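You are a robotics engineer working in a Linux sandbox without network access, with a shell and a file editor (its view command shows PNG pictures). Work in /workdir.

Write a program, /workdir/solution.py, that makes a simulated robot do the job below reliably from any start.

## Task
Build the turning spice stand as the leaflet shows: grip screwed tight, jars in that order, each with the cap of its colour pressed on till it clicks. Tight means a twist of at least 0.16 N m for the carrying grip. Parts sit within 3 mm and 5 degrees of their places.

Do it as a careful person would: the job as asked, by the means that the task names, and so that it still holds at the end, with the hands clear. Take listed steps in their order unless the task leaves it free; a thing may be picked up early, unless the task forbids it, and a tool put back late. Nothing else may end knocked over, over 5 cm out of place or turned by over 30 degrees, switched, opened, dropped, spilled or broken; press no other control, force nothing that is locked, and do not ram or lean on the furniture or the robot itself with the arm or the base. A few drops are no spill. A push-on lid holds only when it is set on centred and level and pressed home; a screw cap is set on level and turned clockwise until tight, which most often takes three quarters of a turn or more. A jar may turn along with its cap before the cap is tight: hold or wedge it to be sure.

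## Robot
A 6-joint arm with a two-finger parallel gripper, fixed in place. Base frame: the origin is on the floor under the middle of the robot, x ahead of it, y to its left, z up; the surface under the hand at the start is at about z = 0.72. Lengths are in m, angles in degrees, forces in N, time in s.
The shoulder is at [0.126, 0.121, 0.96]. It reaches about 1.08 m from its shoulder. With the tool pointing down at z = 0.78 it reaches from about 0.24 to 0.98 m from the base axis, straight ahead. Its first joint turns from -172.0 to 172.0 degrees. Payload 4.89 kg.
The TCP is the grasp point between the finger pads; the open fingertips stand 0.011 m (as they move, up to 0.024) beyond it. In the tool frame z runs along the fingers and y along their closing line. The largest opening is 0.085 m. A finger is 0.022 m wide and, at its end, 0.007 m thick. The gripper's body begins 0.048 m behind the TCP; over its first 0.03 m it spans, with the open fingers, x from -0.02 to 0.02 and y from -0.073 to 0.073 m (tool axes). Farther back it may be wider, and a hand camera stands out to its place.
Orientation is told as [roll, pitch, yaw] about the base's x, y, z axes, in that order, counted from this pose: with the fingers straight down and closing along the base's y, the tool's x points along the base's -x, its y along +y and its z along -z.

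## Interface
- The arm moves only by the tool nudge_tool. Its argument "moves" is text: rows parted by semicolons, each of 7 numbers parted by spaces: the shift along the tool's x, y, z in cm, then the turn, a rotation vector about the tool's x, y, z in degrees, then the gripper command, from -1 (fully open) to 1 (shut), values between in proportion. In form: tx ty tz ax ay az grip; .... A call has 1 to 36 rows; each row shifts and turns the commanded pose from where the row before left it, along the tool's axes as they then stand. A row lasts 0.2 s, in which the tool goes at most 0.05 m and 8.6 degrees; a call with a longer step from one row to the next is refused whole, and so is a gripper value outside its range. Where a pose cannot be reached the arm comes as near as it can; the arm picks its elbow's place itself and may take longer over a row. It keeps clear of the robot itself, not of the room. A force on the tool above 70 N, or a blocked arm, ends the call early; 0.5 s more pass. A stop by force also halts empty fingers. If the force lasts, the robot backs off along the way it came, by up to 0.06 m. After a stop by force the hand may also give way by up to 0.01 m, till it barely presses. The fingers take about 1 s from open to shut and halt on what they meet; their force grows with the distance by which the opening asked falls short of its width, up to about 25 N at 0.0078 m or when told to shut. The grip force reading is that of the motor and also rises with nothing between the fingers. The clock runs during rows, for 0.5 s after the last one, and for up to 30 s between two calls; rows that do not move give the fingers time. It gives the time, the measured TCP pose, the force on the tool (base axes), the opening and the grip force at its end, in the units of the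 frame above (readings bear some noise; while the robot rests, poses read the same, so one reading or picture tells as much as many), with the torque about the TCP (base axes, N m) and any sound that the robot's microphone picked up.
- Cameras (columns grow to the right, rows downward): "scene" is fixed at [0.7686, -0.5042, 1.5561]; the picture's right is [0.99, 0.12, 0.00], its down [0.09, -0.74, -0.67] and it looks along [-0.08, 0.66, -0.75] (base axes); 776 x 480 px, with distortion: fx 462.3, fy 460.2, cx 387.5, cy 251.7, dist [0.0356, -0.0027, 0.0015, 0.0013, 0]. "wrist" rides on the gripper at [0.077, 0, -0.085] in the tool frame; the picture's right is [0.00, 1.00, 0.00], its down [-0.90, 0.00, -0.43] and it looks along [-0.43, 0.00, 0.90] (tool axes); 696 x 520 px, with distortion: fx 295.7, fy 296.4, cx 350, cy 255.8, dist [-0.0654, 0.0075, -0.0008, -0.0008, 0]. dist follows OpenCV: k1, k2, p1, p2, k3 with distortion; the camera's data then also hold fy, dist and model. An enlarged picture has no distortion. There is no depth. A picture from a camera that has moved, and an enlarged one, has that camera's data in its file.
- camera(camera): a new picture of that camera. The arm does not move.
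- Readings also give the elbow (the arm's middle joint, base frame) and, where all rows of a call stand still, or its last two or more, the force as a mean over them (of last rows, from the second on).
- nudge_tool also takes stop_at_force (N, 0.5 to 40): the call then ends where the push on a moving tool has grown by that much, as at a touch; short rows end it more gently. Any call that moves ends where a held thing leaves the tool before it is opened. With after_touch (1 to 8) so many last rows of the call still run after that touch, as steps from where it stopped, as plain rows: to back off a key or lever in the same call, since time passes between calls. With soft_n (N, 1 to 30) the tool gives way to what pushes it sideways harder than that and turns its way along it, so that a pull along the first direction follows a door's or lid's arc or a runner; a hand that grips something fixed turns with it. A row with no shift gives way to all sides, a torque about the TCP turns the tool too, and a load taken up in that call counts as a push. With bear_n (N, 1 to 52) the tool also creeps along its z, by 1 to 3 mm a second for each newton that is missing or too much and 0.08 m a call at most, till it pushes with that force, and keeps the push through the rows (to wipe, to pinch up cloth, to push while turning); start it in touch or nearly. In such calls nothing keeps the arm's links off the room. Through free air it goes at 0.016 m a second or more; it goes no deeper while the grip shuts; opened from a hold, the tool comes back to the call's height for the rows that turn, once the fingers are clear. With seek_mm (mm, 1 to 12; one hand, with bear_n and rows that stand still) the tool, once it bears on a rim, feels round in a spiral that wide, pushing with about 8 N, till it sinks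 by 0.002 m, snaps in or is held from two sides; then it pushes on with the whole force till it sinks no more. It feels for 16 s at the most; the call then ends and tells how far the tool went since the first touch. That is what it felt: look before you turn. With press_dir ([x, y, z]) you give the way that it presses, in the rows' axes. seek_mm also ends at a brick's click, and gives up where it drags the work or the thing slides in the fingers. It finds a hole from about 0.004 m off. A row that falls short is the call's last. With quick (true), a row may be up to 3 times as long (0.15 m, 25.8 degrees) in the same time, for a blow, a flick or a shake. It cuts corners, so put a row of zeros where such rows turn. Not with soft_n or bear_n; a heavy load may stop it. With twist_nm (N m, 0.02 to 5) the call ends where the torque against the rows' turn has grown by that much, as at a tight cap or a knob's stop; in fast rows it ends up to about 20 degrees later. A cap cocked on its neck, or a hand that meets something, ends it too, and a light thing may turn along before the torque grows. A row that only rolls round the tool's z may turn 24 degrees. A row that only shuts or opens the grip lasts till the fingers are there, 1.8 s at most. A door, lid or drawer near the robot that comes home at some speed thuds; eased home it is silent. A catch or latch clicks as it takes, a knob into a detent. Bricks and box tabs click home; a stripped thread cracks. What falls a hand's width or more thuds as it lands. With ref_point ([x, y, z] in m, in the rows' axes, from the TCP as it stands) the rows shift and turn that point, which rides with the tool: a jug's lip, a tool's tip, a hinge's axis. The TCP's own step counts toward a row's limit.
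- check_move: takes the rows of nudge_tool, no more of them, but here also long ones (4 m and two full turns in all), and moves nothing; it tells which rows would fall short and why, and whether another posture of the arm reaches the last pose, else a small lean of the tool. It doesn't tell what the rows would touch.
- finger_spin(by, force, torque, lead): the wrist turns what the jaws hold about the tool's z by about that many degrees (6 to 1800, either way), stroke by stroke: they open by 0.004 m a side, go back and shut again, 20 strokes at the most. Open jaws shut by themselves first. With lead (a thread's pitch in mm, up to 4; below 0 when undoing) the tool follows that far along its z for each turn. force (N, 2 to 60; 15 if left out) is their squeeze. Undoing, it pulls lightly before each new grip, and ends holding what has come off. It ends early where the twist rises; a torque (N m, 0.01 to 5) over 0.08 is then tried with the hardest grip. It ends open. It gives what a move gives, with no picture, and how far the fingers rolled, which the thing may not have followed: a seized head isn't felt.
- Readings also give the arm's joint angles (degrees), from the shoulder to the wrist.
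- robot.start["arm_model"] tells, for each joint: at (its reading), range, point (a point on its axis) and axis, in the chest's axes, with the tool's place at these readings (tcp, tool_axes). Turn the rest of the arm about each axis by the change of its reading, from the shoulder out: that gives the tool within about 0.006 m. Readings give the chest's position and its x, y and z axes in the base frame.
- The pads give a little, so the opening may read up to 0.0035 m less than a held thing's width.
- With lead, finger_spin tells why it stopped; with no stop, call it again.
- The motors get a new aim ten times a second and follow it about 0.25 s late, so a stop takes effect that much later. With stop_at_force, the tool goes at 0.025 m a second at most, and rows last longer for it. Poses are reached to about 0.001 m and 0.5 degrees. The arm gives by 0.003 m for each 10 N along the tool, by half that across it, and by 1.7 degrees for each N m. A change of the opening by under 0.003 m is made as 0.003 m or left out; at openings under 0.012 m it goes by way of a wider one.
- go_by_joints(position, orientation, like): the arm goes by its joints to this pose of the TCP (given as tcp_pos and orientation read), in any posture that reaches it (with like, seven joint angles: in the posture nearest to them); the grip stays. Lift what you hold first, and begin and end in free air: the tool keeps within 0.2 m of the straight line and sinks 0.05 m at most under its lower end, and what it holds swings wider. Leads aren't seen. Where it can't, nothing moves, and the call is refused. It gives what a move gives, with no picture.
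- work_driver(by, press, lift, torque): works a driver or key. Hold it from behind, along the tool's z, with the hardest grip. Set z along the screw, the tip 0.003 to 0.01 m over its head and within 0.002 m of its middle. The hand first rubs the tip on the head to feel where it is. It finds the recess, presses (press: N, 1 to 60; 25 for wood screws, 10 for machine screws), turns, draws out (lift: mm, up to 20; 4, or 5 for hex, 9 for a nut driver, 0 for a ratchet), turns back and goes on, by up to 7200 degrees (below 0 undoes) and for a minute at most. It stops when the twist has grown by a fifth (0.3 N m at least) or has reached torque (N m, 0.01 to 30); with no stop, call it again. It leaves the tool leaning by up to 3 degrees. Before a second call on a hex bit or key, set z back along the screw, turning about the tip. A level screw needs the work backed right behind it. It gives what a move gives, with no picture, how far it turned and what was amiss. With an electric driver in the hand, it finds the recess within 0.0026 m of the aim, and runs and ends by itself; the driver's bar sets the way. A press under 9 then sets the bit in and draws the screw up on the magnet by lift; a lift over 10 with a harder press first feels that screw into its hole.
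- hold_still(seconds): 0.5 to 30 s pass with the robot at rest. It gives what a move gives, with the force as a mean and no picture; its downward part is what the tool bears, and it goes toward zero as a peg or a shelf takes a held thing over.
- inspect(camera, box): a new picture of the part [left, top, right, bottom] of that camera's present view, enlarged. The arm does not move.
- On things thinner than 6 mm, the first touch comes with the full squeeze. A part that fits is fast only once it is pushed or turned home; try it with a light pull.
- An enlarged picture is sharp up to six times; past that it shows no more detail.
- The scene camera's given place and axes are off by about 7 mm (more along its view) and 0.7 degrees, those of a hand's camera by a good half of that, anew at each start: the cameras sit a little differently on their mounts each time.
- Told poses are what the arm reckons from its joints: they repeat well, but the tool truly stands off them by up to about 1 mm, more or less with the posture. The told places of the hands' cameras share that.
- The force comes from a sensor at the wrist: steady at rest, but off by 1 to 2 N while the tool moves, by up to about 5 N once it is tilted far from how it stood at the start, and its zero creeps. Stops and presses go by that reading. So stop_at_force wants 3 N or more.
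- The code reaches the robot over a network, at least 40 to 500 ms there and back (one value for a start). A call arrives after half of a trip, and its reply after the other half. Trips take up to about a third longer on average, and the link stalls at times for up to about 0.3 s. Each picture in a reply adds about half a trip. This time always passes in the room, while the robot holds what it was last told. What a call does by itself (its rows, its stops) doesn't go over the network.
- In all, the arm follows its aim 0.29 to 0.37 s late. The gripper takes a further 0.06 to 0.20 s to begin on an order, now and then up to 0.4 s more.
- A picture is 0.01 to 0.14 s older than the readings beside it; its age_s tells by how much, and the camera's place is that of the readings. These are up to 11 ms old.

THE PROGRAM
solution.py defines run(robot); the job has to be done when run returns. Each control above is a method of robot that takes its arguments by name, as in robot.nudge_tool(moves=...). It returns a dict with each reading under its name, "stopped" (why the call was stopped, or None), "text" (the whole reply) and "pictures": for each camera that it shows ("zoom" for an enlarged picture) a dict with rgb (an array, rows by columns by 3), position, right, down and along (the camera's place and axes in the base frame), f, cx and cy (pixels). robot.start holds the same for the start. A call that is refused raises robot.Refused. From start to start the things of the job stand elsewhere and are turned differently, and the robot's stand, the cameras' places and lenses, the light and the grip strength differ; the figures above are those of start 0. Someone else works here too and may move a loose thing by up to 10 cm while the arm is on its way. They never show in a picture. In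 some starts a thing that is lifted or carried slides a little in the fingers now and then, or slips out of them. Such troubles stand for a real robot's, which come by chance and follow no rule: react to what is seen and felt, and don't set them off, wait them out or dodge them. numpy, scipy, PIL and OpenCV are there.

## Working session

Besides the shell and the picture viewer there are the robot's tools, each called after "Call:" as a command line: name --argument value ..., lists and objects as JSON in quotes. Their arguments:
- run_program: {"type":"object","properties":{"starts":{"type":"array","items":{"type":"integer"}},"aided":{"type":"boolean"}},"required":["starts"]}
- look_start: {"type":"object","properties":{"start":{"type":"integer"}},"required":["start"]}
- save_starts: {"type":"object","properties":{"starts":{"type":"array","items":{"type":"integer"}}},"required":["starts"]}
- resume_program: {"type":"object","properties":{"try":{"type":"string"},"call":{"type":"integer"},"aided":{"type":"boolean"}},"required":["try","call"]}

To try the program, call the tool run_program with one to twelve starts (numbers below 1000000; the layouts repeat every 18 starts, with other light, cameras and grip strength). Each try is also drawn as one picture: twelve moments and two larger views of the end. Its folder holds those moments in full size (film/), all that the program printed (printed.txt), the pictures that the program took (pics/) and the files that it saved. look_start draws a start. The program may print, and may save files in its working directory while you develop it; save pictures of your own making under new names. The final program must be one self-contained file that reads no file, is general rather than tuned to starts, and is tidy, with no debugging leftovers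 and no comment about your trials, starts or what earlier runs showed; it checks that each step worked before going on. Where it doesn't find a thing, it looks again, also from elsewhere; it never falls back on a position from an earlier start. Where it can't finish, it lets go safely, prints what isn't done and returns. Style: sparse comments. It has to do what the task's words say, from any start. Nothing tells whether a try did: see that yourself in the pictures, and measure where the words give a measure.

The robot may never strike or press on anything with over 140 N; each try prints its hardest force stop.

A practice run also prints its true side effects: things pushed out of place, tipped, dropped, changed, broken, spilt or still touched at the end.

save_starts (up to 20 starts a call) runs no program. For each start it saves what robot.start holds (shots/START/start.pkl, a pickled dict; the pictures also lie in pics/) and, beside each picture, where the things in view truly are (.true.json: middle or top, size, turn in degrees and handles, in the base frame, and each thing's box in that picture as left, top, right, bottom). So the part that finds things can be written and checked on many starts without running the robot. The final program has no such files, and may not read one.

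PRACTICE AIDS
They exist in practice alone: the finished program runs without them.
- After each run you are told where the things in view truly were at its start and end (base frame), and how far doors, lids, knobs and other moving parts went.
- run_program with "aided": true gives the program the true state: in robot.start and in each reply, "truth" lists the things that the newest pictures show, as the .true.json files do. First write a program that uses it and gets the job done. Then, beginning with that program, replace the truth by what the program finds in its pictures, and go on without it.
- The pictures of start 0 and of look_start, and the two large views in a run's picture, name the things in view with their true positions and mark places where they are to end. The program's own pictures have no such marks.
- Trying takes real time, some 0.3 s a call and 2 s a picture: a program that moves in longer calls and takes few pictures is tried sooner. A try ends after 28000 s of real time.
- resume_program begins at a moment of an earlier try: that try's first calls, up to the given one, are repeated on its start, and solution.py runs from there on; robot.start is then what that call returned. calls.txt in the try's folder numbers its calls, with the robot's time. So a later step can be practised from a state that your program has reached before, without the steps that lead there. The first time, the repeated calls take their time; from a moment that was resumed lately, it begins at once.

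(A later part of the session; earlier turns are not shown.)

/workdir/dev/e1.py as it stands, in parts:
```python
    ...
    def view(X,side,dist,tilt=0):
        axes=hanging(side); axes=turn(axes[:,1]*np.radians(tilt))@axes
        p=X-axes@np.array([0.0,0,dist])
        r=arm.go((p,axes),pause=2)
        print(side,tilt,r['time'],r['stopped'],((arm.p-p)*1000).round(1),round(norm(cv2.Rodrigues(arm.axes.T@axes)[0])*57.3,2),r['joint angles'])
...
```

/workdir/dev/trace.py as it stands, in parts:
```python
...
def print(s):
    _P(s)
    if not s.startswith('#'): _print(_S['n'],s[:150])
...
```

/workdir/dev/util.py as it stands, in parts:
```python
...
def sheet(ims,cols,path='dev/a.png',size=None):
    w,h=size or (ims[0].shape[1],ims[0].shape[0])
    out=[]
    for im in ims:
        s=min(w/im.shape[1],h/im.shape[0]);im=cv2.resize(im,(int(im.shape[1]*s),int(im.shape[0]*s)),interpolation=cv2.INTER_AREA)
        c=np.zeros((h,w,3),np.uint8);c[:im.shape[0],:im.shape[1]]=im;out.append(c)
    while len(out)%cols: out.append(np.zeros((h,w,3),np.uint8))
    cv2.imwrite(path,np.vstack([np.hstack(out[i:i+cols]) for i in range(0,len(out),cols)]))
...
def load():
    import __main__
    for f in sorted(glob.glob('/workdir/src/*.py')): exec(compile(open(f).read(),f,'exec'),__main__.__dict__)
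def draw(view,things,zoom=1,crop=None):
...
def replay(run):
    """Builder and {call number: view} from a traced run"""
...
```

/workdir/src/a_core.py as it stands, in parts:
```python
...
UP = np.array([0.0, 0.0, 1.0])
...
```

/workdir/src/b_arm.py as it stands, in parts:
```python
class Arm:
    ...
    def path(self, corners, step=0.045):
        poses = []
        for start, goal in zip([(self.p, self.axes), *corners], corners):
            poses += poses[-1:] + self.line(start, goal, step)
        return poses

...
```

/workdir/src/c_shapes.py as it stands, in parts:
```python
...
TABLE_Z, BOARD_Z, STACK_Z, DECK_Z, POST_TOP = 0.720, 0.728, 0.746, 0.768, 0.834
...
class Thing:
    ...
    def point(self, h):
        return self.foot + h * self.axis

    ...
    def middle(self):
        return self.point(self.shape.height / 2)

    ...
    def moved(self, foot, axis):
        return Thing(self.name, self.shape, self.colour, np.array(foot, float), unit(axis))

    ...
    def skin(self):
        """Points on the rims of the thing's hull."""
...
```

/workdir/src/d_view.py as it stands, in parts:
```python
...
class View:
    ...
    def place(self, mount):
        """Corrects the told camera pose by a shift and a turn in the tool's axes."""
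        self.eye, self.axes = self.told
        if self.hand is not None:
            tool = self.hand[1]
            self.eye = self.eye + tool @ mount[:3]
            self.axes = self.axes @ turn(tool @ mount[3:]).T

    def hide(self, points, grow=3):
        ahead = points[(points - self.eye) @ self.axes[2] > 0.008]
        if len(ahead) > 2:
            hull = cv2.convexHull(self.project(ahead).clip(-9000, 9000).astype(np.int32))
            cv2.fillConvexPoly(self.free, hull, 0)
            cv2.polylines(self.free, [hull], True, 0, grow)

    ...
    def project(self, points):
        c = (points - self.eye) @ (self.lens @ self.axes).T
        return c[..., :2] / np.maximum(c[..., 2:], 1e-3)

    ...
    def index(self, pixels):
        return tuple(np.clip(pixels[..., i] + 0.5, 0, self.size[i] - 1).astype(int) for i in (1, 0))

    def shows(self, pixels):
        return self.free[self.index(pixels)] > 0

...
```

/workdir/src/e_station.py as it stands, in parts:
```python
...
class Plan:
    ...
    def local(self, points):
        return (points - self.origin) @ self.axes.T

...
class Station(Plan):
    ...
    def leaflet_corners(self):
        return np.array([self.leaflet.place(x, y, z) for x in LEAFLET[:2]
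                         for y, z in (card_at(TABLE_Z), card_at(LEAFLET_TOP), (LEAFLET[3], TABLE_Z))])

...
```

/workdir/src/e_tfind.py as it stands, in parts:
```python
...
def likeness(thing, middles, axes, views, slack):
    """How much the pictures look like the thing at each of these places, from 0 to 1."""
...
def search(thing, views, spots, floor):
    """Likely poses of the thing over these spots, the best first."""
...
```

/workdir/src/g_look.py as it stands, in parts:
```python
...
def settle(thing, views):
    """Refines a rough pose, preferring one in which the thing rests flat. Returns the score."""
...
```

```bash
cd /workdir && cat src/c_shapes.py src/e_tfind.py; sed -n 1,200p dev/util.py | grep -n "def " 
```

```text
# ---------------------------------------------------------------- parts

class Shape:
    """A turned part. Lengths are given in mm, as (radius, height over its foot).

    `rings` are its visible edges, `paint` its coloured zones and `hull` cylinders that enclose it.
    `holds` are ways to grip it: the height of the contact and how far the fingertips go past that."""

    def __init__(self, outline, rings, paint=(), hull=None, bore=0, perch=0, poses=(UP,), width=0, holds=()):
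        self.outline, self.rings, self.holds = (np.array(a, float) / 1000 for a in (outline, rings, holds))
        self.paint = [(low / 1000, high / 1000, colour) for low, high, colour in paint]
        self.bore, self.perch, self.width, self.poses = bore / 1000, perch / 1000, width / 1000, poses
        self.radius, self.height = self.outline.max(axis=0)
        self.size = np.hypot(self.radius, self.height / 2)
        self.reversible = len(outline) == 2
        self.hull = np.array(hull, float) / 1000 if hull else np.array([(self.radius, 0.0, self.height)])

    def radius_at(self, h):
        return np.interp(h, self.outline[:, 1], self.outline[:, 0], left=-1.0, right=-1.0)

    def in_sight(self, points, eye):
        steps = np.geomspace(0.0004, 2.2 * max(self.radius, self.height / 2), 22)
        ray = points[:, None] + unit(eye - points)[:, None] * steps[:, None]
        inside = np.hypot(ray[..., 0], ray[..., 1]) < self.radius_at(ray[..., 2]) - 0.00005
        return ~(inside & (ray[..., 2] > 5e-5) & (ray[..., 2] < self.height - 5e-5)).any(axis=1)

    def edges(self, eye, spacing):
        """Points and tangents of the edges seen from `eye`, all in the part's own frame."""
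        points, tangents = [], []
        for r, h in self.rings:
            t = np.linspace(0, 2 * np.pi, int(np.clip(2 * np.pi * r / spacing, 8, 120)), endpoint=False)
            points.append(np.column_stack([r * np.cos(t), r * np.sin(t), np.full(len(t), h)]))
            tangents.append(np.column_stack([-np.sin(t), np.cos(t), 0 * t]))
        for (r0, h0), (r1, h1) in zip(self.outline, self.outline[1:]):
            if h1 - h0 < 0.003:
                continue
            graze = (r0 + (r1 - r0) / (h1 - h0) * (eye[2] - h0)) / max(np.hypot(eye[0], eye[1]), 1e-6)
            if abs(graze) < 1:
                count = int(np.clip((h1 - h0) / spacing, 2, 40))
                s = (np.arange(count)[:, None] + 0.5) / count
                for t in np.arctan2(eye[1], eye[0]) + np.arccos(graze) * np.array([-1, 1]):
                    a, b = (np.array([r * np.cos(t), r * np.sin(t), h]) for r, h in ((r0, h0), (r1, h1)))
                    points.append(a + s * (b - a))
                    tangents.append(np.tile(unit(b - a), (count, 1)))
        points, tangents = np.vstack(points), np.vstack(tangents)
        seen = self.in_sight(points, eye)
        return points[seen], tangents[seen]


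LYING = [heading(side) for side in range(0, 360, 20)]
LEANING = [unit(2 * UP + heading(side)) for side in range(0, 360, 60)]
BASE = Shape([(80, 0), (80, 8.4), (78, 9.4), (6, 14.4), (6, 88), (4, 89.5), (4, 104.5), (3, 105.5)],
             [(80, 0.9), (79.8, 8.4), (6, 88), (3, 105.5)], hull=[(80, 0, 11), (45, 0, 15), (6, 0, 106)])
WASHER = Shape([(25, 0), (25, 4)], [(25, 0.5), (25, 3.5), (24.5, 4), (6.5, 4), (6.5, 0)], [(0, 4, "steel")],
               bore=6.5, perch=12, poses=[UP, *LEANING], width=50, holds=[(2, 6), (2, 1.2)])
BALL_RING = Shape([(25, 0), (25, 6)], [(25, 0.5), (25, 5.5), (24.5, 6), (6.5, 6), (6.5, 0)], [(0, 6, "brass")],
                  bore=6.5, perch=12, poses=[UP, *LEANING], width=50, holds=[(3, 6), (3, 2.2)])
TURNTABLE = Shape([(100, 0), (100, 8), (15, 8.01), (15, 40)],
                  [(100, 0.5), (100, 7.6), (15, 8.01), (14.8, 39.8), (6.5, 40), (6.5, 0)], [(0, 40, "grey")],
                  hull=[(100, 0, 8), (15, 0, 40)], bore=6.5, width=30, holds=[(25, 10), (28, 6)])
POCKET = Shape([(25.5, 0), (25.5, 8.3)], [(25.5, 0), (25.5, 8.3), (22.1, 8.3)], [(0, 9, "grey")], bore=22)
COLLAR = Shape([(13, 0), (13, 16)], [(13, 0.5), (13, 15.5), (12.5, 16), (6.5, 16), (6.5, 0)], [(0, 16, "brass")],
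               bore=6.5, poses=[UP, *LEANING, *LYING[:9]], width=26,
               holds=[(8, 5), (9, 2), (12.5, 2.5), (3.5, 2.5)])
GRIP = Shape([(13, 0), (13, 17.8), (12.5, 17.81), (11, 26), (14.6, 43), (15, 69.5), (9, 78)],
             [(13, 0.2), (13, 17.8), (15, 69.5), (9, 78), (5.2, 0)], [(0, 18, "brass"), (18, 78, "brown")],
             hull=[(13, 0, 34), (15, 34, 78)], bore=4, poses=[UP, *LYING],
             width=29.5, holds=[(55, 15), (54, 7), (52, 3.5)])
JAR = Shape([(19.6, 1.5), (19.6, 24), (21, 24.01), (21, 44), (21, 49.5), (17, 50), (17, 58.5), (16, 60)],
            [(19.6, 1.5), (21.1, 24), (21.1, 44), (17, 50.5), (17, 58.7), (16, 60), (1.9, 60)],
            [(24, 44, "own"), (51, 60, "own")], hull=[(21, 0, 50), (17, 0, 60)], poses=[UP, -UP, *LYING],
            width=42, holds=[(38, 8), (40, 3.5), (24, 6), (12, 6)])
CAP = Shape([(21, 0), (21, 14.3), (19.5, 16)], [(21, 0.3), (21, 14.3), (19.5, 16), (18.2, 0)], [(0, 16, "own")],
            poses=[UP, -UP, *LEANING, *LYING], width=42, holds=[(8, 5), (9, 2), (12.5, 2.5), (3.5, 2.5)])

TABLE_Z, BOARD_Z, STACK_Z, DECK_Z, POST_TOP = 0.720, 0.728, 0.746, 0.768, 0.834
PITCH, CAP_SEAT = 0.073, 0.052  # the pockets' distance from the post; a cap's foot over that of its jar


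class Thing:
    """A part and where it is: the middle of its foot and the direction of its axis."""

    def __init__(self, name, shape, colour=None, foot=None, axis=UP):
        self.name, self.shape, self.colour = name, shape, colour
        self.foot, self.axis = foot, axis
        self.built = False

    def point(self, h):
        return self.foot + h * self.axis

    @property
    def middle(self):
        return self.point(self.shape.height / 2)

    @property
    def tilt(self):
        return angle(self.axis, UP)

    @property
    def upright(self):
        return self.tilt < 0.15

    def moved(self, foot, axis):
        return Thing(self.name, self.shape, self.colour, np.array(foot, float), unit(axis))

    def turn_over(self):
        self.foot, self.axis = self.point(self.shape.height), -self.axis

    def skin(self):
        """Points on the rims of the thing's hull."""
        first, second = across(self.axis)
        rims = []
        for radius, low, high in self.shape.hull:
            t = np.linspace(0, 2 * np.pi, int(12 + 300 * radius), endpoint=False)[:, None]
            ring = radius * (np.cos(t) * first + np.sin(t) * second)
            rims += [self.point(h) + ring for h in np.linspace(low, high, int((high - low) / 0.02) + 2)]
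        return np.vstack(rims)

    def edges(self, eye, spacing):
        frame = np.column_stack([*across(self.axis), self.axis])
        points, tangents = self.shape.edges(frame.T @ (eye - self.foot), spacing)
        return self.foot + points @ frame.T, tangents @ frame.T


# ---------------------------------------------------------------- finding parts

CHANCE = 0.25  # what an edge that cannot be seen counts for
WOOD = np.array([0.87, 0.735, 0.525])
# Hue in degrees, saturation and brightness (the table top being 1), each as the range that counts fully.
COLOURS = {
    "red": ((-6, 8), (0.55, 1), (0.2, 2)), "orange": ((16, 27), (0.68, 1), (0.5, 2)),
    "yellow": ((44, 56), (0.62, 1), (0.55, 2)), "green": ((100, 160), (0.35, 1), (0.15, 2)),
    "blue": ((-150, -125), (0.35, 1), (0.2, 2)), "white": (None, (0, 0.17), (0.78, 2)),
    "black": (None, (0, 0.3), (0, 0.4)), "brass": ((34, 45), (0.6, 1), (0.3, 1.6)),
    "brown": ((8, 22), (0.42, 0.8), (0.12, 0.8)), "steel": (None, (0, 0.26), (0.45, 1.0)),
    "grey": (None, (0, 0.14), (0.35, 0.75)),
}


def white_balance(station, views):
    """The gains that give the board its known colour."""
    spots = np.array([station.place(x, y, BOARD_Z) for x in np.arange(*BOARD[:2], 0.01)
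                      for y in np.arange(*BOARD[2:], 0.01)])
    seen = np.vstack([view.sample(view.image, view.project(spots))[view.shows(view.project(spots))] for view in views])
    warmth = (seen[:, 0] - seen[:, 2]) / (seen.sum(axis=1) + 60)
    return WOOD / np.median(seen[np.abs(warmth - np.median(warmth)) < 0.04], axis=0)


def colour_map(view, colour):
    """How well each pixel fits the colour; in the hand's shade, colour tells less."""
    if colour not in view.maps:
        rgb = cv2.GaussianBlur(view.image, (0, 0), 0.8) * view.gain.astype(np.float32)
        hue, saturation, value = cv2.split(cv2.cvtColor(rgb, cv2.COLOR_RGB2HSV))
        view.maps[colour] = np.ones_like(hue)
        for channel, span, soft in zip((wrap(hue), saturation, value), COLOURS[colour], (6, 0.12, 0.18)):
            if span:
                view.maps[colour] *= np.clip(1 - np.maximum(span[0] - channel, channel - span[1]) / soft, 0, 1)
        view.maps[colour] = np.maximum(view.maps[colour], 0.5 * view.shaded)
    return view.maps[colour]


def edge_map(view, blur):
    """The local edge direction as a doubled-angle vector, whose length tells how clear the edge is."""
    if ("edges", blur) not in view.maps:
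        image = cv2.GaussianBlur(np.sqrt(view.image + 8) * 20, (0, 0), max(0.8, blur / 2))
        dx, dy = (cv2.Sobel(image, cv2.CV_32F, *order) / 8 for order in ((1, 0), (0, 1)))
        xx, yy, xy = (cv2.GaussianBlur((a * b).sum(axis=2), (0, 0), blur) for a, b in ((dx, dx), (dy, dy), (dx, dy)))
        view.maps["edges", blur] = np.dstack([yy - xx, -2 * xy]) / (xx + yy + 16 / blur)[..., None]
    return view.maps["edges", blur]


@functools.lru_cache(maxsize=None)
def aspects(shape):
    """Edge points, their tangents and painted points round the middle, as seen from each tenth degree of elevation."""
    profile = np.vstack([[shape.bore, 0], shape.outline, [shape.bore, shape.height]])
    length = np.linalg.norm(np.diff(profile, axis=0), axis=1)
    area = np.append(0, np.cumsum(length * (profile[1:, 0] + profile[:-1, 0])))
    count = np.arange(1500)
    r, h = (np.interp((count + 0.5) / len(count) * area[-1], area, column) for column in profile.T)
    skin = np.column_stack([r * np.cos(2.39996 * count), r * np.sin(2.39996 * count), h])
    coat = np.full(len(count), -1)
    for index, (low, high, _) in enumerate(shape.paint):
        coat[(h >= low) & (h <= high)] = index
    middle, table = UP * shape.height / 2, []
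    for elevation in np.radians(np.arange(-90, 91, 10)):
        eye = middle + 0.3 * np.array([np.cos(elevation), 0, np.sin(elevation)])
        points, tangents = shape.edges(eye, 0.002)
        painted = np.flatnonzero(shape.in_sight(skin, eye) & (coat >= 0))
        painted = painted if len(painted) else np.flatnonzero(coat >= 0)
        painted = painted[np.linspace(0, len(painted) - 1, 24).astype(int)]
        some = np.linspace(0, len(points) - 1, 64).astype(int)
        sight = unit(points - eye) * 0.3
        crowd = np.exp(-np.linalg.norm(sight[some, None] - sight, axis=2) ** 2 / 0.002 ** 2).sum(axis=1)
        table.append((points[some] - middle, tangents[some], len(points) / crowd, skin[painted] - middle, coat[painted]))
    return [np.array(column) for column in zip(*table)]


def likeness(thing, middles, axes, views, slack):
    """How much the pictures look like the thing at each of these places, from 0 to 1."""
    points, tangents, share, painted, coat = aspects(thing.shape)
    share = share / share[9:].mean()
    sums = np.zeros((4, len(middles)))
    for view in views:
        near = np.flatnonzero(view.shows(view.project(middles)))
        if not len(near):
            continue
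        toward, axis = unit(view.eye - middles[near]), axes[near]
        rise = (toward * axis).sum(axis=1)
        first = unit(toward - rise[:, None] * axis)
        frames = np.stack([first, np.cross(axis, first), axis], axis=1)
        aspect = np.rint(np.degrees(np.arcsin(rise.clip(-1, 1))) / 10).astype(int) + 9
        weight = 0.3 / np.linalg.norm(view.eye - middles[near], axis=1)
        rim = middles[near, None] + points[aspect] @ frames
        pixels = view.project(rim)
        along = unit(view.project(rim + 1e-4 * tangents[aspect] @ frames) - pixels)
        blur = 2 ** max(0, round(2 * np.log2(slack * view.scale(middles[near].mean(axis=0)))) / 2)
        edge, seen = edge_map(view, blur)[view.index(pixels)], view.shows(pixels)
        agree = edge[..., 0] * (along[..., 0] ** 2 - along[..., 1] ** 2) + edge[..., 1] * 2 * along[..., 0] * along[..., 1]
        sums[:2, near] += weight * [(seen * share[aspect] * (np.maximum(agree, -0.2) - CHANCE)).mean(axis=1), seen.mean(axis=1)]
        pixels = view.project(middles[near, None] + painted[aspect] @ frames)
        coats = np.dstack([colour_map(view, thing.colour if name == "own" else name) for *_, name in thing.shape.paint])
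        seen = view.shows(pixels)
        sums[2:, near] += weight * [(seen * coats[(*view.index(pixels), coat[aspect])]).mean(axis=1), seen.mean(axis=1)]
    return np.maximum(CHANCE + sums[0] / (sums[1] + 0.15), 0) * np.sqrt(sums[2] / (sums[3] + 0.15))


def rest_height(shape, axes):
    """How high the middle lies when the thing touches a level floor."""
    rise, (radius, low, high) = axes[..., 2:], shape.hull.T
    ends = np.maximum((shape.height / 2 - low) * rise, (shape.height / 2 - high) * rise)
    return (radius * np.sqrt(np.maximum(1 - rise ** 2, 0)) + ends).max(axis=-1)


def search(thing, views, spots, floor):
    """Likely poses of the thing over these spots, the best first."""
    shape, random = thing.shape, np.random.default_rng(0)
    glow, count = np.zeros(len(spots)), np.full(len(spots), 0.1)
    for view in views:
        pixels = view.project(spots + UP * (floor(spots)[:, None] - spots[:, 2:] + min(shape.radius, shape.height / 2)))
        spread = 0.5 * shape.radius * view.scale(spots.mean(axis=0))
        paint = np.max([colour_map(view, thing.colour if name == "own" else name) for *_, name in shape.paint], axis=0)
        busy = np.linalg.norm(edge_map(view, 1.0), axis=2) ** 2
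        hint = np.minimum(cv2.GaussianBlur(paint, (0, 0), spread), 4 * cv2.GaussianBlur(busy, (0, 0), 1.5 * spread))
        glow += hint[view.index(pixels)] * view.shows(pixels)
        count += view.shows(pixels)
    spots = spots[np.argsort(-glow / count)[:min(6000, (glow / count > 0.12).sum())]]
    if not len(spots):
        return []
    poses = np.array(shape.poses)
    axes, middles = np.tile(poses, (len(spots), 1)), np.repeat(spots, len(poses), axis=0)
    middles[:, 2] = floor(middles) + rest_height(shape, axes) + shape.perch / 2
    merit = np.concatenate([likeness(thing, middles[i:i + 8000], axes[i:i + 8000], views, 0.003)
                            for i in range(0, len(middles), 8000)])
    seeds = []
    while len(seeds) < 24 and merit.max() > 0.05:
        seeds.append(merit.argmax())
        near = np.linalg.norm(middles - middles[seeds[-1]], axis=1) < 0.45 * shape.radius
        merit[near & (axes @ axes[seeds[-1]] > 0.85)] = 0
    if not seeds:
        return []
    middles, axes, each = middles[seeds], axes[seeds], np.arange(len(seeds))
    for size in (0.005, 0.004, 0.003, 0.003, 0.002, 0.002, 0.0015, 0.001, 0.001, 0.0007):
        scatter = random.normal(size=(2, len(seeds), 60, 3)) * size * np.linspace(0, 1, 60)[:, None] ** 0.5
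        tried = middles[:, None] + scatter[0]
        leaning = unit(axes[:, None] + scatter[1] / max(shape.radius, shape.height / 2))
        raised = tried[..., 2] - floor(tried) - rest_height(shape, leaning)
        tried[..., 2] += raised.clip(-0.008, 0.02) - raised
        merit = likeness(thing, tried.reshape(-1, 3), leaning.reshape(-1, 3), views, 0.6 * size).reshape(len(seeds), -1)
        middles, axes = tried[each, merit.argmax(axis=1)], leaning[each, merit.argmax(axis=1)]
    found = []
    for i in np.argsort(-merit.max(axis=1) * np.where(axes[:, 2] < -0.5, 0.85, 1)):
        near = [pose for pose in found if norm(pose.middle - middles[i]) < 0.02]
        if len(near) < 4 and all(norm(pose.middle - middles[i]) > 0.008 or pose.axis @ axes[i] < 0.9 for pose in near):
            found.append(thing.moved(middles[i] - axes[i] * shape.height / 2, axes[i]))
    return found
2:def sheet(ims,cols,path='dev/a.png',size=None):
10:def bgr(p): return p['rgb'][:,:,::-1].copy()
11:def load():
14:def draw(view,things,zoom=1,crop=None):
27:def ringfit(thing,views,r,h,reaches=(.0012,.0008,.0005,.0004,.0003,.0003)):
43:def side(thing,v,R,h0,h1,ppm):
56:def readpic(f):
58:def survey(s,run='006'):
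68:def truth(s): return json.load(open(f'/workdir/shots/{s}/pics/000_scene.true.json'))['things']
70:    def __init__(s,n): s.start=pickle.load(open(f'/workdir/shots/{n}/start.pkl','rb'))
71:def truepost(s):
74:def fakeview(c,p,axes,w=.085):
79:def recorded(s,folder=None):
96:def planned(s):
104:def replay(run):
112:        def __missing__(s,n):
116:def tr(v,name): return [o for o in v.truth if o['name']==name][0]
```

```bash
cd /workdir && cat src/d_view.py src/e_station.py; cat dev/util.py
```

```text
# ---------------------------------------------------------------- pictures

class View:
    """A picture without distortion. `hand` is the tool's pose and opening if it rides on the hand."""

    def __init__(self, picture, hand=None, mount=None, gain=None, offset=0.0, shaded=False):
        self.lens = np.array([[picture["f"], 0, picture["cx"]],
                              [0, picture.get("fy", picture["f"]), picture["cy"]], [0, 0, 1.0]])
        self.distortion = np.array(picture.get("dist", np.zeros(5)), float)
        image = np.asarray(picture["rgb"], np.float32)
        self.size = np.array(image.shape[1::-1])
        self.image = cv2.undistort(image, self.lens, self.distortion) if self.distortion.any() else image
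        u, _, v = np.linalg.svd(np.array([picture["right"], picture["down"], picture["along"]], float))
        self.told = np.array(picture["position"], float) + offset, u @ v
        self.hand, self.gain, self.shaded = hand, gain, shaded
        self.place(np.zeros(6) if mount is None else mount)
        self.free = np.zeros(image.shape[:2], np.uint8)
        self.free[3:-3, 3:-3] = 1
        self.maps = {}
        if hand is not None:
            self.hide_hand()

    def place(self, mount):
        """Corrects the told camera pose by a shift and a turn in the tool's axes."""
        self.eye, self.axes = self.told
        if self.hand is not None:
            tool = self.hand[1]
            self.eye = self.eye + tool @ mount[:3]
            self.axes = self.axes @ turn(tool @ mount[3:]).T

    def hide(self, points, grow=3):
        ahead = points[(points - self.eye) @ self.axes[2] > 0.008]
        if len(ahead) > 2:
            hull = cv2.convexHull(self.project(ahead).clip(-9000, 9000).astype(np.int32))
            cv2.fillConvexPoly(self.free, hull, 0)
            cv2.polylines(self.free, [hull], True, 0, grow)

    def hide_hand(self):
        p, axes, opening = self.hand
        parts = hand_parts(round(opening * 1000))
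        for part in parts[:-2] + parts[-1:]:
            self.hide(p + part @ axes.T, 5)

    def project(self, points):
        c = (points - self.eye) @ (self.lens @ self.axes).T
        return c[..., :2] / np.maximum(c[..., 2:], 1e-3)

    def scale(self, point):
        """Pixels per metre at this point."""
        return self.lens[0, 0] / max((point - self.eye) @ self.axes[2], 0.02)

    def sample(self, image, pixels):
        rows = pixels.reshape(len(pixels), -1, 2).astype(np.float32)
        values = cv2.remap(image, rows, None, cv2.INTER_LINEAR)
        return values.reshape(pixels.shape[:-1] + image.shape[2:])

    def index(self, pixels):
        return tuple(np.clip(pixels[..., i] + 0.5, 0, self.size[i] - 1).astype(int) for i in (1, 0))

    def shows(self, pixels):
        return self.free[self.index(pixels)] > 0

    def match_edges(self, points, tangents, reach):
        """For each model point: how far off the nearest picture edge lies (m), along which way, how clearly."""
        pixels = self.project(points)
        along = unit(self.project(points + 1e-4 * tangents) - pixels)
        normal = along[:, ::-1] * [1, -1]
        scale = self.scale(points.mean(axis=0))
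        span = max(reach * scale, 1.5)
        stride = max(0.5, span / 12)
        offsets = np.arange(-int(span / stride) - 3, int(span / stride) + 4) * stride
        grid = pixels[:, None] + offsets[:, None] * normal[:, None]
        blur = round(max(0.6, 0.8 * stride), 1)
        if blur not in self.maps:
            self.maps[blur] = cv2.GaussianBlur(np.sqrt(self.image + 8) * 20, (0, 0), blur)
        profile = sum(self.sample(self.maps[blur], grid + k * along[:, None]) for k in (-1.5, 0, 1.5)) / 3
        slope = np.linalg.norm(profile[:, 2:] - profile[:, :-2], axis=2) / (2 * stride) * (blur + 0.6)
        left, mid, right = slope[:, :-2], slope[:, 1:-1], slope[:, 2:]
        merit = np.sqrt(mid) * ((mid >= left) & (mid > right)) * np.exp(-(offsets[2:-2] / span) ** 2 * 1.5)
        pick = np.arange(len(points)), merit.argmax(axis=1)
        bend = np.minimum(left[pick] - 2 * mid[pick] + right[pick], -1e-6)
        found = offsets[2:-2][pick[1]] + stride * np.clip((left[pick] - right[pick]) / (2 * bend), -0.5, 0.5)
        clear = mid[pick] ** 2 / (mid[pick] ** 2 + 4.0 ** 2) * (merit[pick] > 0)
        way = np.stack([((self.project(points + 1e-5 * e) - pixels) * normal).sum(axis=1) for e in np.eye(3)], 1) / 1e-5
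        gain = np.linalg.norm(way, axis=1)
        return found / gain, way / gain[:, None], clear, self.shows(grid[:, [0, len(offsets) // 2, -1]]).all(axis=1)


def fit(things, views, reaches, pull=None, mount=None):
    """Moves the things (and the camera's mount, if given) until their edges lie on those of the pictures.

    `pull` gives a thing's priors as rows (six weights for its shift and turn, wanted change).
    Returns, for each thing, the share of its edges that was found in place."""
    size = 6 * len(things) + 6
    for reach in reaches:
        rows, wanted = [np.eye(size) * np.tile([20.0, 20, 20, 1, 1, 1], len(things) + 1)], [np.zeros(size)]
        hits = np.zeros((len(things), 2))
        for (i, thing), view in itertools.product(enumerate(things), views):
            scale = view.scale(thing.middle)
            points, tangents = thing.edges(view.eye, max(0.001, 3 / scale))
            keep = view.shows(view.project(points))
            if keep.sum() < 6:
                continue
            points = points[keep]
            off, way, clear, seen = view.match_edges(points, tangents[keep], reach)
            spread = max(0.35 * reach, 0.45 / scale)
            weight = seen * np.sqrt(clear) / (1 + (off / spread) ** 2) / (3 * spread)
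            block = np.zeros((len(points), size))
            block[:, 6 * i:6 * i + 6] = np.hstack([way, np.cross(points - thing.middle, way)])
            if mount is not None:
                block[:, -6:] = -np.hstack([way @ view.hand[1], np.cross(points - view.eye, way) @ view.hand[1]])
            rows.append(block * weight[:, None])
            wanted.append(off * weight)
            hits[i] += (seen * clear * (np.abs(off) < max(0.0004, 0.8 / scale))).sum(), seen.sum()
        for i, thing in enumerate(things):
            for weights, change in (pull(thing) if pull else []) + [(np.append([0, 0, 0], thing.axis * 1e4), 0.0)]:
                rows.append(np.zeros((1, size)))
                rows[-1][0, 6 * i:6 * i + 6] = weights
                wanted.append([change])
        step = np.linalg.lstsq(np.vstack(rows), np.concatenate(wanted), rcond=None)[0].reshape(-1, 6)
        for thing, change in zip(things, step):
            middle, thing.axis = thing.middle + change[:3], turn(change[3:]) @ thing.axis
            thing.foot = middle - thing.axis * thing.shape.height / 2
        if mount is not None:
            mount += step[-1]
            for view in views:
                view.place(mount)
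    return hits[:, 0] / np.maximum(hits[:, 1], 12)


def keep_at(thing, direction, value, spread):
    """Prior: the thing's middle lies at `value` along the direction."""
    return np.append(direction, [0, 0, 0]) / spread, (value - thing.middle @ direction) / spread


def keep_square(thing, direction, spread):
    """Prior: the thing's axis is at right angles to the direction."""
    return np.append([0, 0, 0], np.cross(thing.axis, direction)) / spread, -(thing.axis @ direction) / spread


def keep_upright(thing, spread=1e-4):
    return [keep_square(thing, direction, spread) for direction in np.eye(3)[:2]]


def resting(thing):
    """Priors for a thing that is known to stand or lie flat at its present height."""
    height, stands = thing.middle[2], abs(thing.axis[2]) > 0.5
    return lambda t: [keep_at(t, UP, height, 0.0001), *(keep_upright(t) if stands else [keep_square(t, UP, 1e-4)])]


def staying(thing, shift, lean, way=UP):
    """Priors that hold a thing near its present direction, and near its present place along this way."""
    value, directions = thing.middle @ way, across(thing.axis)
    return lambda t: [keep_at(t, way, value, shift)] + [keep_square(t, direction, lean) for direction in directions]


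# ---------------------------------------------------------------- the work place

# Outlines as (x from, x to, y from, y to), measured from the post: x along the board, y towards the leaflet.
BOARD = (-0.490, 0.430, -0.105, 0.225)
TABLE = (-0.625, 0.565, -0.355, 0.428)
LEAFLET = (-0.2415, 0.1815, 0.230, 0.428)
LEAFLET_LEAN, LEAFLET_TOP = 0.566, 0.99
WALLS = (-0.63, 0.435)
PEGS = ((-0.040, 0.160), (0.045, 0.160), (-0.255, 0.173))
PEG = Shape([(12, 0), (12, 12), (4.5, 12.01), (4.5, 20)], [(12, 12)], hull=[(12, 0, 12), (4.5, 0, 20)])


def card_at(z):
    return LEAFLET[2] + LEAFLET_LEAN * (z - TABLE_Z - 0.004), z


def outside(xy, outline):
    """Signed distance to a rectangle."""
    x = np.maximum(outline[0] - xy[..., 0], xy[..., 0] - outline[1])
    y = np.maximum(outline[2] - xy[..., 1], xy[..., 1] - outline[3])
    return corner_distance(x, y)


def corner_distance(a, b):
    return np.hypot(np.maximum(a, 0), np.maximum(b, 0)) + np.minimum(np.maximum(a, b), 0)


def distance_to(thing, points):
    rel = points - thing.foot
    h = rel @ thing.axis
    r = np.sqrt(np.maximum((rel * rel).sum(axis=-1) - h * h, 0))
    return np.min([corner_distance(r - radius, np.maximum(low - h, h - high))
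                   for radius, low, high in thing.shape.hull], axis=0)


class Plan:
    """Level axes that are turned by `yaw` about an origin."""

    def __init__(self, origin, yaw):
        self.origin, self.yaw = origin, yaw

    @property
    def axes(self):
        return np.array([heading(self.yaw), heading(self.yaw + 90)])

    def local(self, points):
        return (points - self.origin) @ self.axes.T

    def place(self, x, y, z):
        return at_height(self.origin + np.array([x, y]) @ self.axes, z)


class Station(Plan):
    """The table with its board, base and leaflet."""

    def __init__(self, post, yaw):
        super().__init__(at_height(post, BOARD_Z), yaw)
        self.base = Thing("base", BASE, foot=self.origin)
        self.leaflet, self.doubt = Plan(self.origin, yaw), 0.1

    def floor(self, points):
        return np.where(outside(self.local(points), BOARD) < 0, BOARD_Z, TABLE_Z)

    def pegs(self):
        return [Thing("peg", PEG, foot=self.place(*xy, BOARD_Z)) for xy in PEGS]

    def leaflet_corners(self):
        return np.array([self.leaflet.place(x, y, z) for x in LEAFLET[:2]
                         for y, z in (card_at(TABLE_Z), card_at(LEAFLET_TOP), (LEAFLET[3], TABLE_Z))])

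    def wall_distance(self, points):
        """How far each point is from the walls and the leaflet."""
        xy, own, z = self.local(points), self.leaflet.local(points), points[..., 2]
        front = (card_at(z)[0] - own[..., 1]) / np.hypot(1, LEAFLET_LEAN)
        beside = np.maximum(LEAFLET[0] - own[..., 0], own[..., 0] - LEAFLET[1]) - self.doubt
        leaflet = corner_distance(corner_distance(front, beside), z - LEAFLET_TOP)
        return np.min([leaflet, xy[..., 0] - WALLS[0], WALLS[1] - xy[..., 1]], axis=0)

    def distance(self, points, things=(), upward=1):
        """How far each point is from the furniture and the given things; `upward` weighs the heights."""
        xy, z = self.local(points), points[..., 2]
        parts = [upward * (z - TABLE_Z), corner_distance(outside(xy, BOARD), upward * (z - BOARD_Z)),
                 self.wall_distance(points)]
        low, high = points.reshape(-1, 3).min(axis=0), points.reshape(-1, 3).max(axis=0)
        for thing in (self.base, *self.pegs(), *things):
            near = thing.shape.size + 0.07
            if (thing.middle > low - near).all() and (thing.middle < high + near).all():
                parts.append(distance_to(thing, points))
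        return np.min(parts, axis=0)


def from_above(view, image, centre, half, cell, z):
    """The image laid out on the level z round a centre, and where the view covers that."""
    steps = np.arange(-round(half / cell), round(half / cell) + 1) * cell
    x, y = np.meshgrid(centre[0] + steps, centre[1] + steps)
    points = np.stack([x, y, np.full_like(x, z)], axis=-1)
    pixels = view.project(points)
    return view.sample(image, pixels), view.shows(pixels), points


def find_station(view, centre, spread, yaws, cell):
    """Matches the pattern of wooden board, dark base and plain table."""
    image = cv2.GaussianBlur(view.image, (0, 0), 1.0)
    warmth = np.clip((image[..., 0] - image[..., 2]) / (image.sum(axis=2) + 60), 0, 0.3)
    half = 0.66
    seen, covered, points = from_above(view, warmth, centre, spread + half, cell, BOARD_Z)
    covered = covered.astype(np.float32)
    seen = seen * covered
    size = round(half / cell)
    grid = np.stack([*np.meshgrid(*[np.arange(-size, size + 1) * cell] * 2), np.zeros([2 * size + 1] * 2)], axis=-1)
    best = (-1.0, None)
    for yaw in yaws:
        xy = Plan(np.zeros(3), yaw).local(grid)
        radius = np.hypot(xy[..., 0], xy[..., 1])
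        weight = (outside(xy, BOARD) < 0.09) * (xy[..., 1] < BOARD[3]) * np.where(radius < 0.11, 3.0, 1.0)
        wood = (outside(xy, BOARD) < 0) * (radius > BASE.radius) * weight
        n, w, s, ss, sw = (cv2.matchTemplate(a, b.astype(np.float32), cv2.TM_CCORR) for a, b in (
            (covered, weight), (covered, wood), (seen, weight), (seen * seen, weight), (seen, wood)))
        n = np.maximum(n, 1)
        match = (sw - s * w / n) / np.sqrt(np.maximum((ss - s * s / n) * (w - w * w / n), 1e-3))
        match *= np.minimum(1, n / (0.35 * weight.sum()))
        row, column = np.unravel_index(match.argmax(), match.shape)
        if match[row, column] > best[0]:
            best = float(match[row, column]), Station(points[row + size, column + size], yaw)
    return best[1]


def fit_yaw(station, views):
    """Turns the station about its post until the board's outline lies on that of the pictures."""
    corners = np.array([(BOARD[i], BOARD[j]) for i, j in ((0, 3), (0, 2), (1, 2), (1, 3))])
    s = np.linspace(0.03, 0.97, 60)[:, None]
    for reach in (0.02, 0.012, 0.006, 0.004):
        moment = weight = 0.0
        for view, (a, b) in itertools.product(views, zip(corners, corners[1:])):
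            points = np.array([station.place(*xy, BOARD_Z) for xy in a + s * (b - a)])
            points = points[view.shows(view.project(points))]
            if len(points) > 5:
                along = np.tile(unit((b - a) @ station.axes), (len(points), 1))
                off, way, clear, seen = view.match_edges(points, along, reach)
                lever = np.cross(points - station.base.foot, way)[:, 2]
                trust = seen * clear / (1 + (off / (0.4 * reach)) ** 2)
                moment, weight = moment + (trust * lever * off).sum(), weight + (trust * lever ** 2).sum()
        station.yaw += np.degrees(moment / max(weight, 0.01))


def find_leaflet(station, views):
    """Places the leaflet by the side edges of its dark floor and the foot of its bright card."""

    def brightening(a, b, shifts, views):
        total = np.zeros(len(shifts))
        for view in views:
            pixels = view.project(np.linspace(a, b, 40) + shifts[:, None])
            level, seen = np.log(view.sample(view.image, pixels)[..., 2] + 5), view.shows(pixels)
            total[1:-1] += ((level[2:] - level[:-2]).clip(-0.15, 0.15) * seen[2:] * seen[:-2]).sum(axis=1)
        return total

    options = []
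    for yaw in station.yaw + np.arange(-5, 5.1, 0.4):
        plan = Plan(station.origin, yaw)
        plan.origin = plan.origin + station.place(0, LEAFLET[2], 0) - plan.place(0, LEAFLET[2], 0)
        shifts = np.outer(np.arange(-0.15, 0.15, 0.001), plan.axes[0])
        left, right = (sign * brightening(plan.place(x, 0.3, 0.7215), plan.place(x, 0.4, 0.7215), shifts,
                                          [view for view in views if sign * (plan.local(view.eye)[0] - x) > 0.06])
                       for x, sign in zip(LEAFLET, (-1, 1)))
        sides = np.sqrt(left.clip(0) * right.clip(0))
        plan.origin = plan.origin + shifts[sides.argmax()]
        shifts = np.outer(np.arange(-0.02, 0.03, 0.001), plan.axes[1])
        front = brightening(*(plan.place(x, LEAFLET[2], 0.7245) for x in LEAFLET[:2]), shifts, views)
        plan.origin = plan.origin + shifts[front.argmax()]
        options.append((sides.max() + front.max(), plan))
    station.leaflet, station.doubt = max(options, key=lambda option: option[0])[1], 0.0
import pickle,cv2,numpy as np,glob,json
def sheet(ims,cols,path='dev/a.png',size=None):
    w,h=size or (ims[0].shape[1],ims[0].shape[0])
    out=[]
    for im in ims:
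        s=min(w/im.shape[1],h/im.shape[0]);im=cv2.resize(im,(int(im.shape[1]*s),int(im.shape[0]*s)),interpolation=cv2.INTER_AREA)
        c=np.zeros((h,w,3),np.uint8);c[:im.shape[0],:im.shape[1]]=im;out.append(c)
    while len(out)%cols: out.append(np.zeros((h,w,3),np.uint8))
    cv2.imwrite(path,np.vstack([np.hstack(out[i:i+cols]) for i in range(0,len(out),cols)]))
def bgr(p): return p['rgb'][:,:,::-1].copy()
def load():
    import __main__
    for f in sorted(glob.glob('/workdir/src/*.py')): exec(compile(open(f).read(),f,'exec'),__main__.__dict__)
def draw(view,things,zoom=1,crop=None):
    im=np.clip(view.image[:,:,::-1],0,255).astype(np.uint8)
    o=np.zeros(2)
    if crop:
        u=view.project(things[0].middle if crop is True or np.isscalar(crop) else crop[0]);s=crop if np.isscalar(crop) else crop[1]
        h=int(s*view.scale(things[0].middle));o=np.round(u-h)
        im=cv2.warpAffine(im,np.array([[1,0,-o[0]],[0,1,-o[1]]],float),(2*h,2*h));zoom=420/(2*h)
    im=cv2.resize(im,None,fx=zoom,fy=zoom,interpolation=cv2.INTER_CUBIC)
    for t in things:
        P,_=t.edges(view.eye,max(0.0012,5/zoom/view.scale(t.middle)))
        for u in (view.project(P)-o+.5)*zoom-.5:
            if abs(u).max()<3000: cv2.circle(im,(int(u[0]*16),int(u[1]*16)),10,(255,255,0),-1,cv2.LINE_AA,4)
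    return im
def ringfit(thing,views,r,h,reaches=(.0012,.0008,.0005,.0004,.0003,.0003)):
    import __main__ as M
    r/=1000;h/=1000
    for reach in reaches:
        A=[];b=[]
        for v in views:
            fr=np.column_stack([*M.across(thing.axis),thing.axis]);t=np.linspace(0,6.283,90,endpoint=False)
            rad=np.column_stack([np.cos(t),np.sin(t),0*t]);loc=rad*r+[0,0,h]
            s=thing.shape.in_sight(loc+rad*.0006+[0,0,.0003],fr.T@(v.eye-thing.foot))
            if s.sum()<4: continue
            P=thing.foot+loc[s]@fr.T;Tn=np.column_stack([-np.sin(t),np.cos(t),0*t])[s]@fr.T
            off,way,clear,seen=v.match_edges(P,Tn,reach)
            w=seen*clear/(1+(off/(.35*reach))**2)
            A.append(np.column_stack([(way*(rad[s]@fr.T)).sum(1),way@thing.axis])*w[:,None]);b.append(off*w)
        d=np.linalg.lstsq(np.vstack(A+[np.eye(2)*.3]),np.concatenate(b+[[0,0]]),rcond=None)[0];r+=d[0];h+=d[1]
    return float(round(r*1000,2)),float(round(h*1000,2))
def side(thing,v,R,h0,h1,ppm):
    import __main__ as M
    u=M.unit(np.cross(thing.axis,v.eye-thing.foot))
    a,b=np.meshgrid(np.arange(-R,R,1/ppm),np.arange(h1,h0,-1/ppm))
    im=v.sample(v.image,v.project(thing.foot+(a[...,None]*u+b[...,None]*thing.axis)/1000))[:,:,::-1].clip(0,255).astype(np.uint8).copy()
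    for h in range(0,h1,10):
        y=int((h1-h)*ppm);cv2.line(im,(0,y),(im.shape[1],y),(255,255,255),1);cv2.putText(im,str(h),(0,y-2),0,.4,(0,255,255))
    for r in range(-R//5*5,R,5):
        x=int((r+R)*ppm);cv2.line(im,(x,0),(x,im.shape[0]),(255,255,0) if r%10==0 else (120,120,0),1)
    return im

CAL={0:([1.74,-1.47,-4.77],[.14,-.12,-.26]),2:([-2.12,-1.79,-.77],[.08,-.12,-.51]),3:([.47,.99,-2.89],[.11,-.08,.19]),4:([3.77,2.98,-9.99],[-.02,-.23,.22]),5:([.36,.80,2.53],[-.11,.44,-.19]),9:([2.44,.08,-.15],[.22,-.04,-.33]),10:([-1.74,-1.27,4.56],[.26,-.18,.17]),13:([-4.91,1.90,5.81],[-.39,-.07,-.45]),16:([-.02,-2.40,-.66],[-.31,-.60,-.20])}
POST={0:(.6080,.1986),2:(.4671,.2692),3:(.6793,.1997),4:(.5727,.2335),5:(.5381,.2686),9:(.6440,.1626),10:(.6784,.3400),13:(.6453,.3024),16:(.6444,.2329)}
def readpic(f):
    d=json.load(open(f[:-4]+'.json'));d=dict(d);d['rgb']=cv2.imread(f)[:,:,::-1].copy();return d
def survey(s,run='006'):
    import __main__ as M
    st=pickle.load(open(f'/workdir/shots/{s}/start.pkl','rb'))
    w=st['pictures']['wrist'];A0=M.Rotation.from_euler('xyz',st['orientation'],degrees=True).as_matrix()@M.FINGERS_DOWN
    C0=np.array([w['right'],w['down'],w['along']]);R=C0@A0;t=A0.T@(np.array(w['position'])-st['tcp_pos'])
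    m=np.array([*np.array(CAL[s][0])/1000,*np.radians(CAL[s][1])]);V=[]
    for f in sorted(glob.glob(f'/workdir/runs/{run}_start{s}/pics/*_wrist.png'))[1:]:
        p=readpic(f);C=np.array([p['right'],p['down'],p['along']]);A=C.T@R
        V.append(M.View(p,(np.array(p['position'])-A@t,A,.085),m))
    return V,M.Station(POST[s],-45.),st
def truth(s): return json.load(open(f'/workdir/shots/{s}/pics/000_scene.true.json'))['things']
class Fake:
    def __init__(s,n): s.start=pickle.load(open(f'/workdir/shots/{n}/start.pkl','rb'))
def truepost(s):
    import __main__ as M
    t=[o for o in truth(s) if o['name']=='ball ring'][0];return np.array(t['centre'])-.045*M.heading(-45)-.160*M.heading(45)
def fakeview(c,p,axes,w=.085):
    import __main__ as M
    pic=dict(c.robot.start['pictures']['wrist']);p0,a0=c.wide_pose;R=axes@a0.T
    for k in('right','down','along'): pic[k]=R@np.array(pic[k])
    pic['position']=p+R@(np.array(pic['position'])-p0);return M.View(pic,(p,axes,w))
def recorded(s,folder=None):
    import __main__ as M
    d=pickle.load(open(f"/workdir/runs/{folder or ('007' if s<9 else '008')}_start{s}/log.pkl",'rb'))
    c=M.Builder(Fake(s));c.mount,post=pickle.load(open('/workdir/dev/cal.pkl','rb'))[s];c.station=M.Station(post,d["yaw"]);G={};dz=M.UP*(M.BOARD_Z-post[2])
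    for l in d['log']:
        l['pic']['position']=l['pic']['position']+dz;v=M.View(l['pic'],(l['p']+dz,l['axes'],l['width']),c.mount);v.truth=l['truth'];G.setdefault(l['tag'],[]).append(v)

    M.find_leaflet(c.station,G['round'])
    for k in G:
        for v in G[k] if k!='cal' else []: v.hide(c.station.leaflet_corners(),1)
    c.gain=M.white_balance(c.station,G['round'])
    for vs in G.values():
        for v in vs: v.gain=c.gain
    T={}
    for v in G['round']:
        for o in v.truth: T[o['name']+(str(c.station.local(np.array(o['centre']))[0]<-.15) if 'washer' in o['name'] else '')]=o
    return c,G,list(T.values())
def planned(s):
    import __main__ as M
    d=pickle.load(open(f"/workdir/runs/{('007' if s<9 else '008')}_start{s}/log.pkl",'rb'))
    c=M.Builder(Fake(s));c.mount,post=pickle.load(open('/workdir/dev/cal.pkl','rb'))[s];c.station=M.Station(post,d['yaw'])
    for t,(f,a) in zip(c.things,pickle.load(open(f'/workdir/dev/found{s}.pkl','rb'))): t.foot,t.axis=f,a
    F=pickle.load(open('/workdir/dev/furn.pkl','rb'))[s];c.station.leaflet=M.Plan(F[1],F[2]);c.station.doubt=0
    c.arm.p,c.arm.axes=c.station.place(0,0,1.0),M.hanging(-135)
    return c
def replay(run):
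    """Builder and {call number: view} from a traced run"""
    import __main__ as M
    d=pickle.load(open(f'/workdir/runs/{run}/log.pkl','rb'));s=int(run.split('start')[1])
    c=M.Builder(Fake(s%18));c.mount,c.gain,c.turned=d['mount'],d['gain'],d['turned'];c.station=M.Station(d['post'],d['yaw']);c.station.leaflet=M.Plan(*d['leaflet']);c.station.doubt=0
    files=[f for f in sorted(glob.glob(f'/workdir/runs/{run}/pics/*.png'),key=lambda f:int(f.split('/')[-1].split('_')[0])) if not f.split('/')[-1].startswith('000')]
    assert len(files)==len(d['log']),(len(files),len(d['log']))
    class L(dict):
        def __missing__(s,n):
            f,l=[(f,l) for f,l in zip(files,d['log']) if l['n']==n][0]
            v=M.View(dict(l['pic'],rgb=cv2.imread(f)[:,:,::-1]),(l['p'],l['axes'],l['width']),c.mount,c.gain,l['offset'],l['kind']=='inspect');v.truth=l['truth'];v.held=l['held'];v.kind=l['kind'];s[n]=v;return v
    V=L();V.log=d['log'];return c,V
def tr(v,name): return [o for o in v.truth if o['name']==name][0]
Fake.Refused=type('Refused',(Exception,),{})
Fake.check_move=lambda s,moves:{'text':'every row is in reach'}
```

```bash
cd /workdir && cat > dev/t28.py <<'EOF'
import sys;sys.path.insert(0,'dev')
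from util import *
load()
ims=[]
for run,n,xy in (('014_start21',346,(.3195,.0206)),('014_start22',277,(.2286,.069))):
    c,V=replay(run)
    ns=[l['n'] for l in V.log if l['n']<=n and l['kind']=='camera'][-10:]
    views=[V[k] for k in ns]
    for v in views: v.hide(c.station.leaflet_corners(),1)
    jar=c.jars[6];true=jar.moved(c.station.place(*xy,BOARD_Z),UP)
    vs=[v for v in views if v.shows(v.project(true.skin())).mean()>.3]
    print(run,len(vs),[round(float(likeness(true,true.middle[None],UP[None],[v],.001)[0]),2) for v in vs])
    t=true.moved(true.foot,UP);print('settle',settle(t,vs),t.tilt)
    for v in vs:
        ims.append(draw(v,[true],crop=.05)); 
        px=v.project(true.point(.06));print(v.image[v.index(px)]*v.gain)
    spots=c.spots([])
    for pose in search(jar,views,spots,c.floor)[:10]:
        print((c.station.local(pose.middle)*1000).round(),round(pose.tilt),round(settle(pose, [view for view in views if view.shows(view.project(pose.skin())).mean() > 0.3]),2))
sheet(ims,5,size=(250,250))
EOF
python3 dev/t28.py
```

```text
014_start21 7 [0.24, 0.22, 0.34, 0.37, 0.32, 0.0, 0.29]
settle 0.3386254714995151 8.2776426154535e-06
[1.17261723 1.18067246 1.16450749]
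[0.86554912 0.84947563 0.81157696]
[0.88886737 0.88207595 0.86160876]
[0.76912596 0.74577701 0.69079579]
[1.16732723 1.18848837 1.16090444]
[0.95435412 0.94957239 0.92382339]
[1.02886876 1.04904674 1.0307891 ]
[  71. -175.] 92 0.18
[460. -83.] 103 0.22
[  65. -191.] 94 0.2
[ 395. -226.] 105 0.23
[450. -82.] 102 0.2
[217.  -1.] 161 0.22
[217.   1.] 1 0.26
[  67. -133.] 7 0.2
[462. -67.] 95 0.19
[-606.  374.] 85 0.24
014_start22 6 [0.35, 0.4, 0.0, 0.38, 0.1, 0.26]
settle 0.3964157487896512 2.2588727439225506e-06
[1.23490824 1.24137843 1.22208867]
[1.02078647 1.0139816  0.960076  ]
[0.21328093 0.20351238 0.18655119]
[1.27878868 1.28422438 1.2612211 ]
[1.0036222  1.00960043 0.97750783]
[1.12183257 1.12421748 1.10098331]
[-609.  374.] 78 0.27
[-610.  356.] 77 0.29
[220. 311.] 89 0.21
[ 115. -109.] 102 0.19
[ 440. -112.] 104 0.2
[526. 366.] 101 0.28
[269. -19.] 168 0.22
[ 450. -107.] 97 0.19
[270. -19.] 5 0.24
[523. 335.] 82 0.25
```

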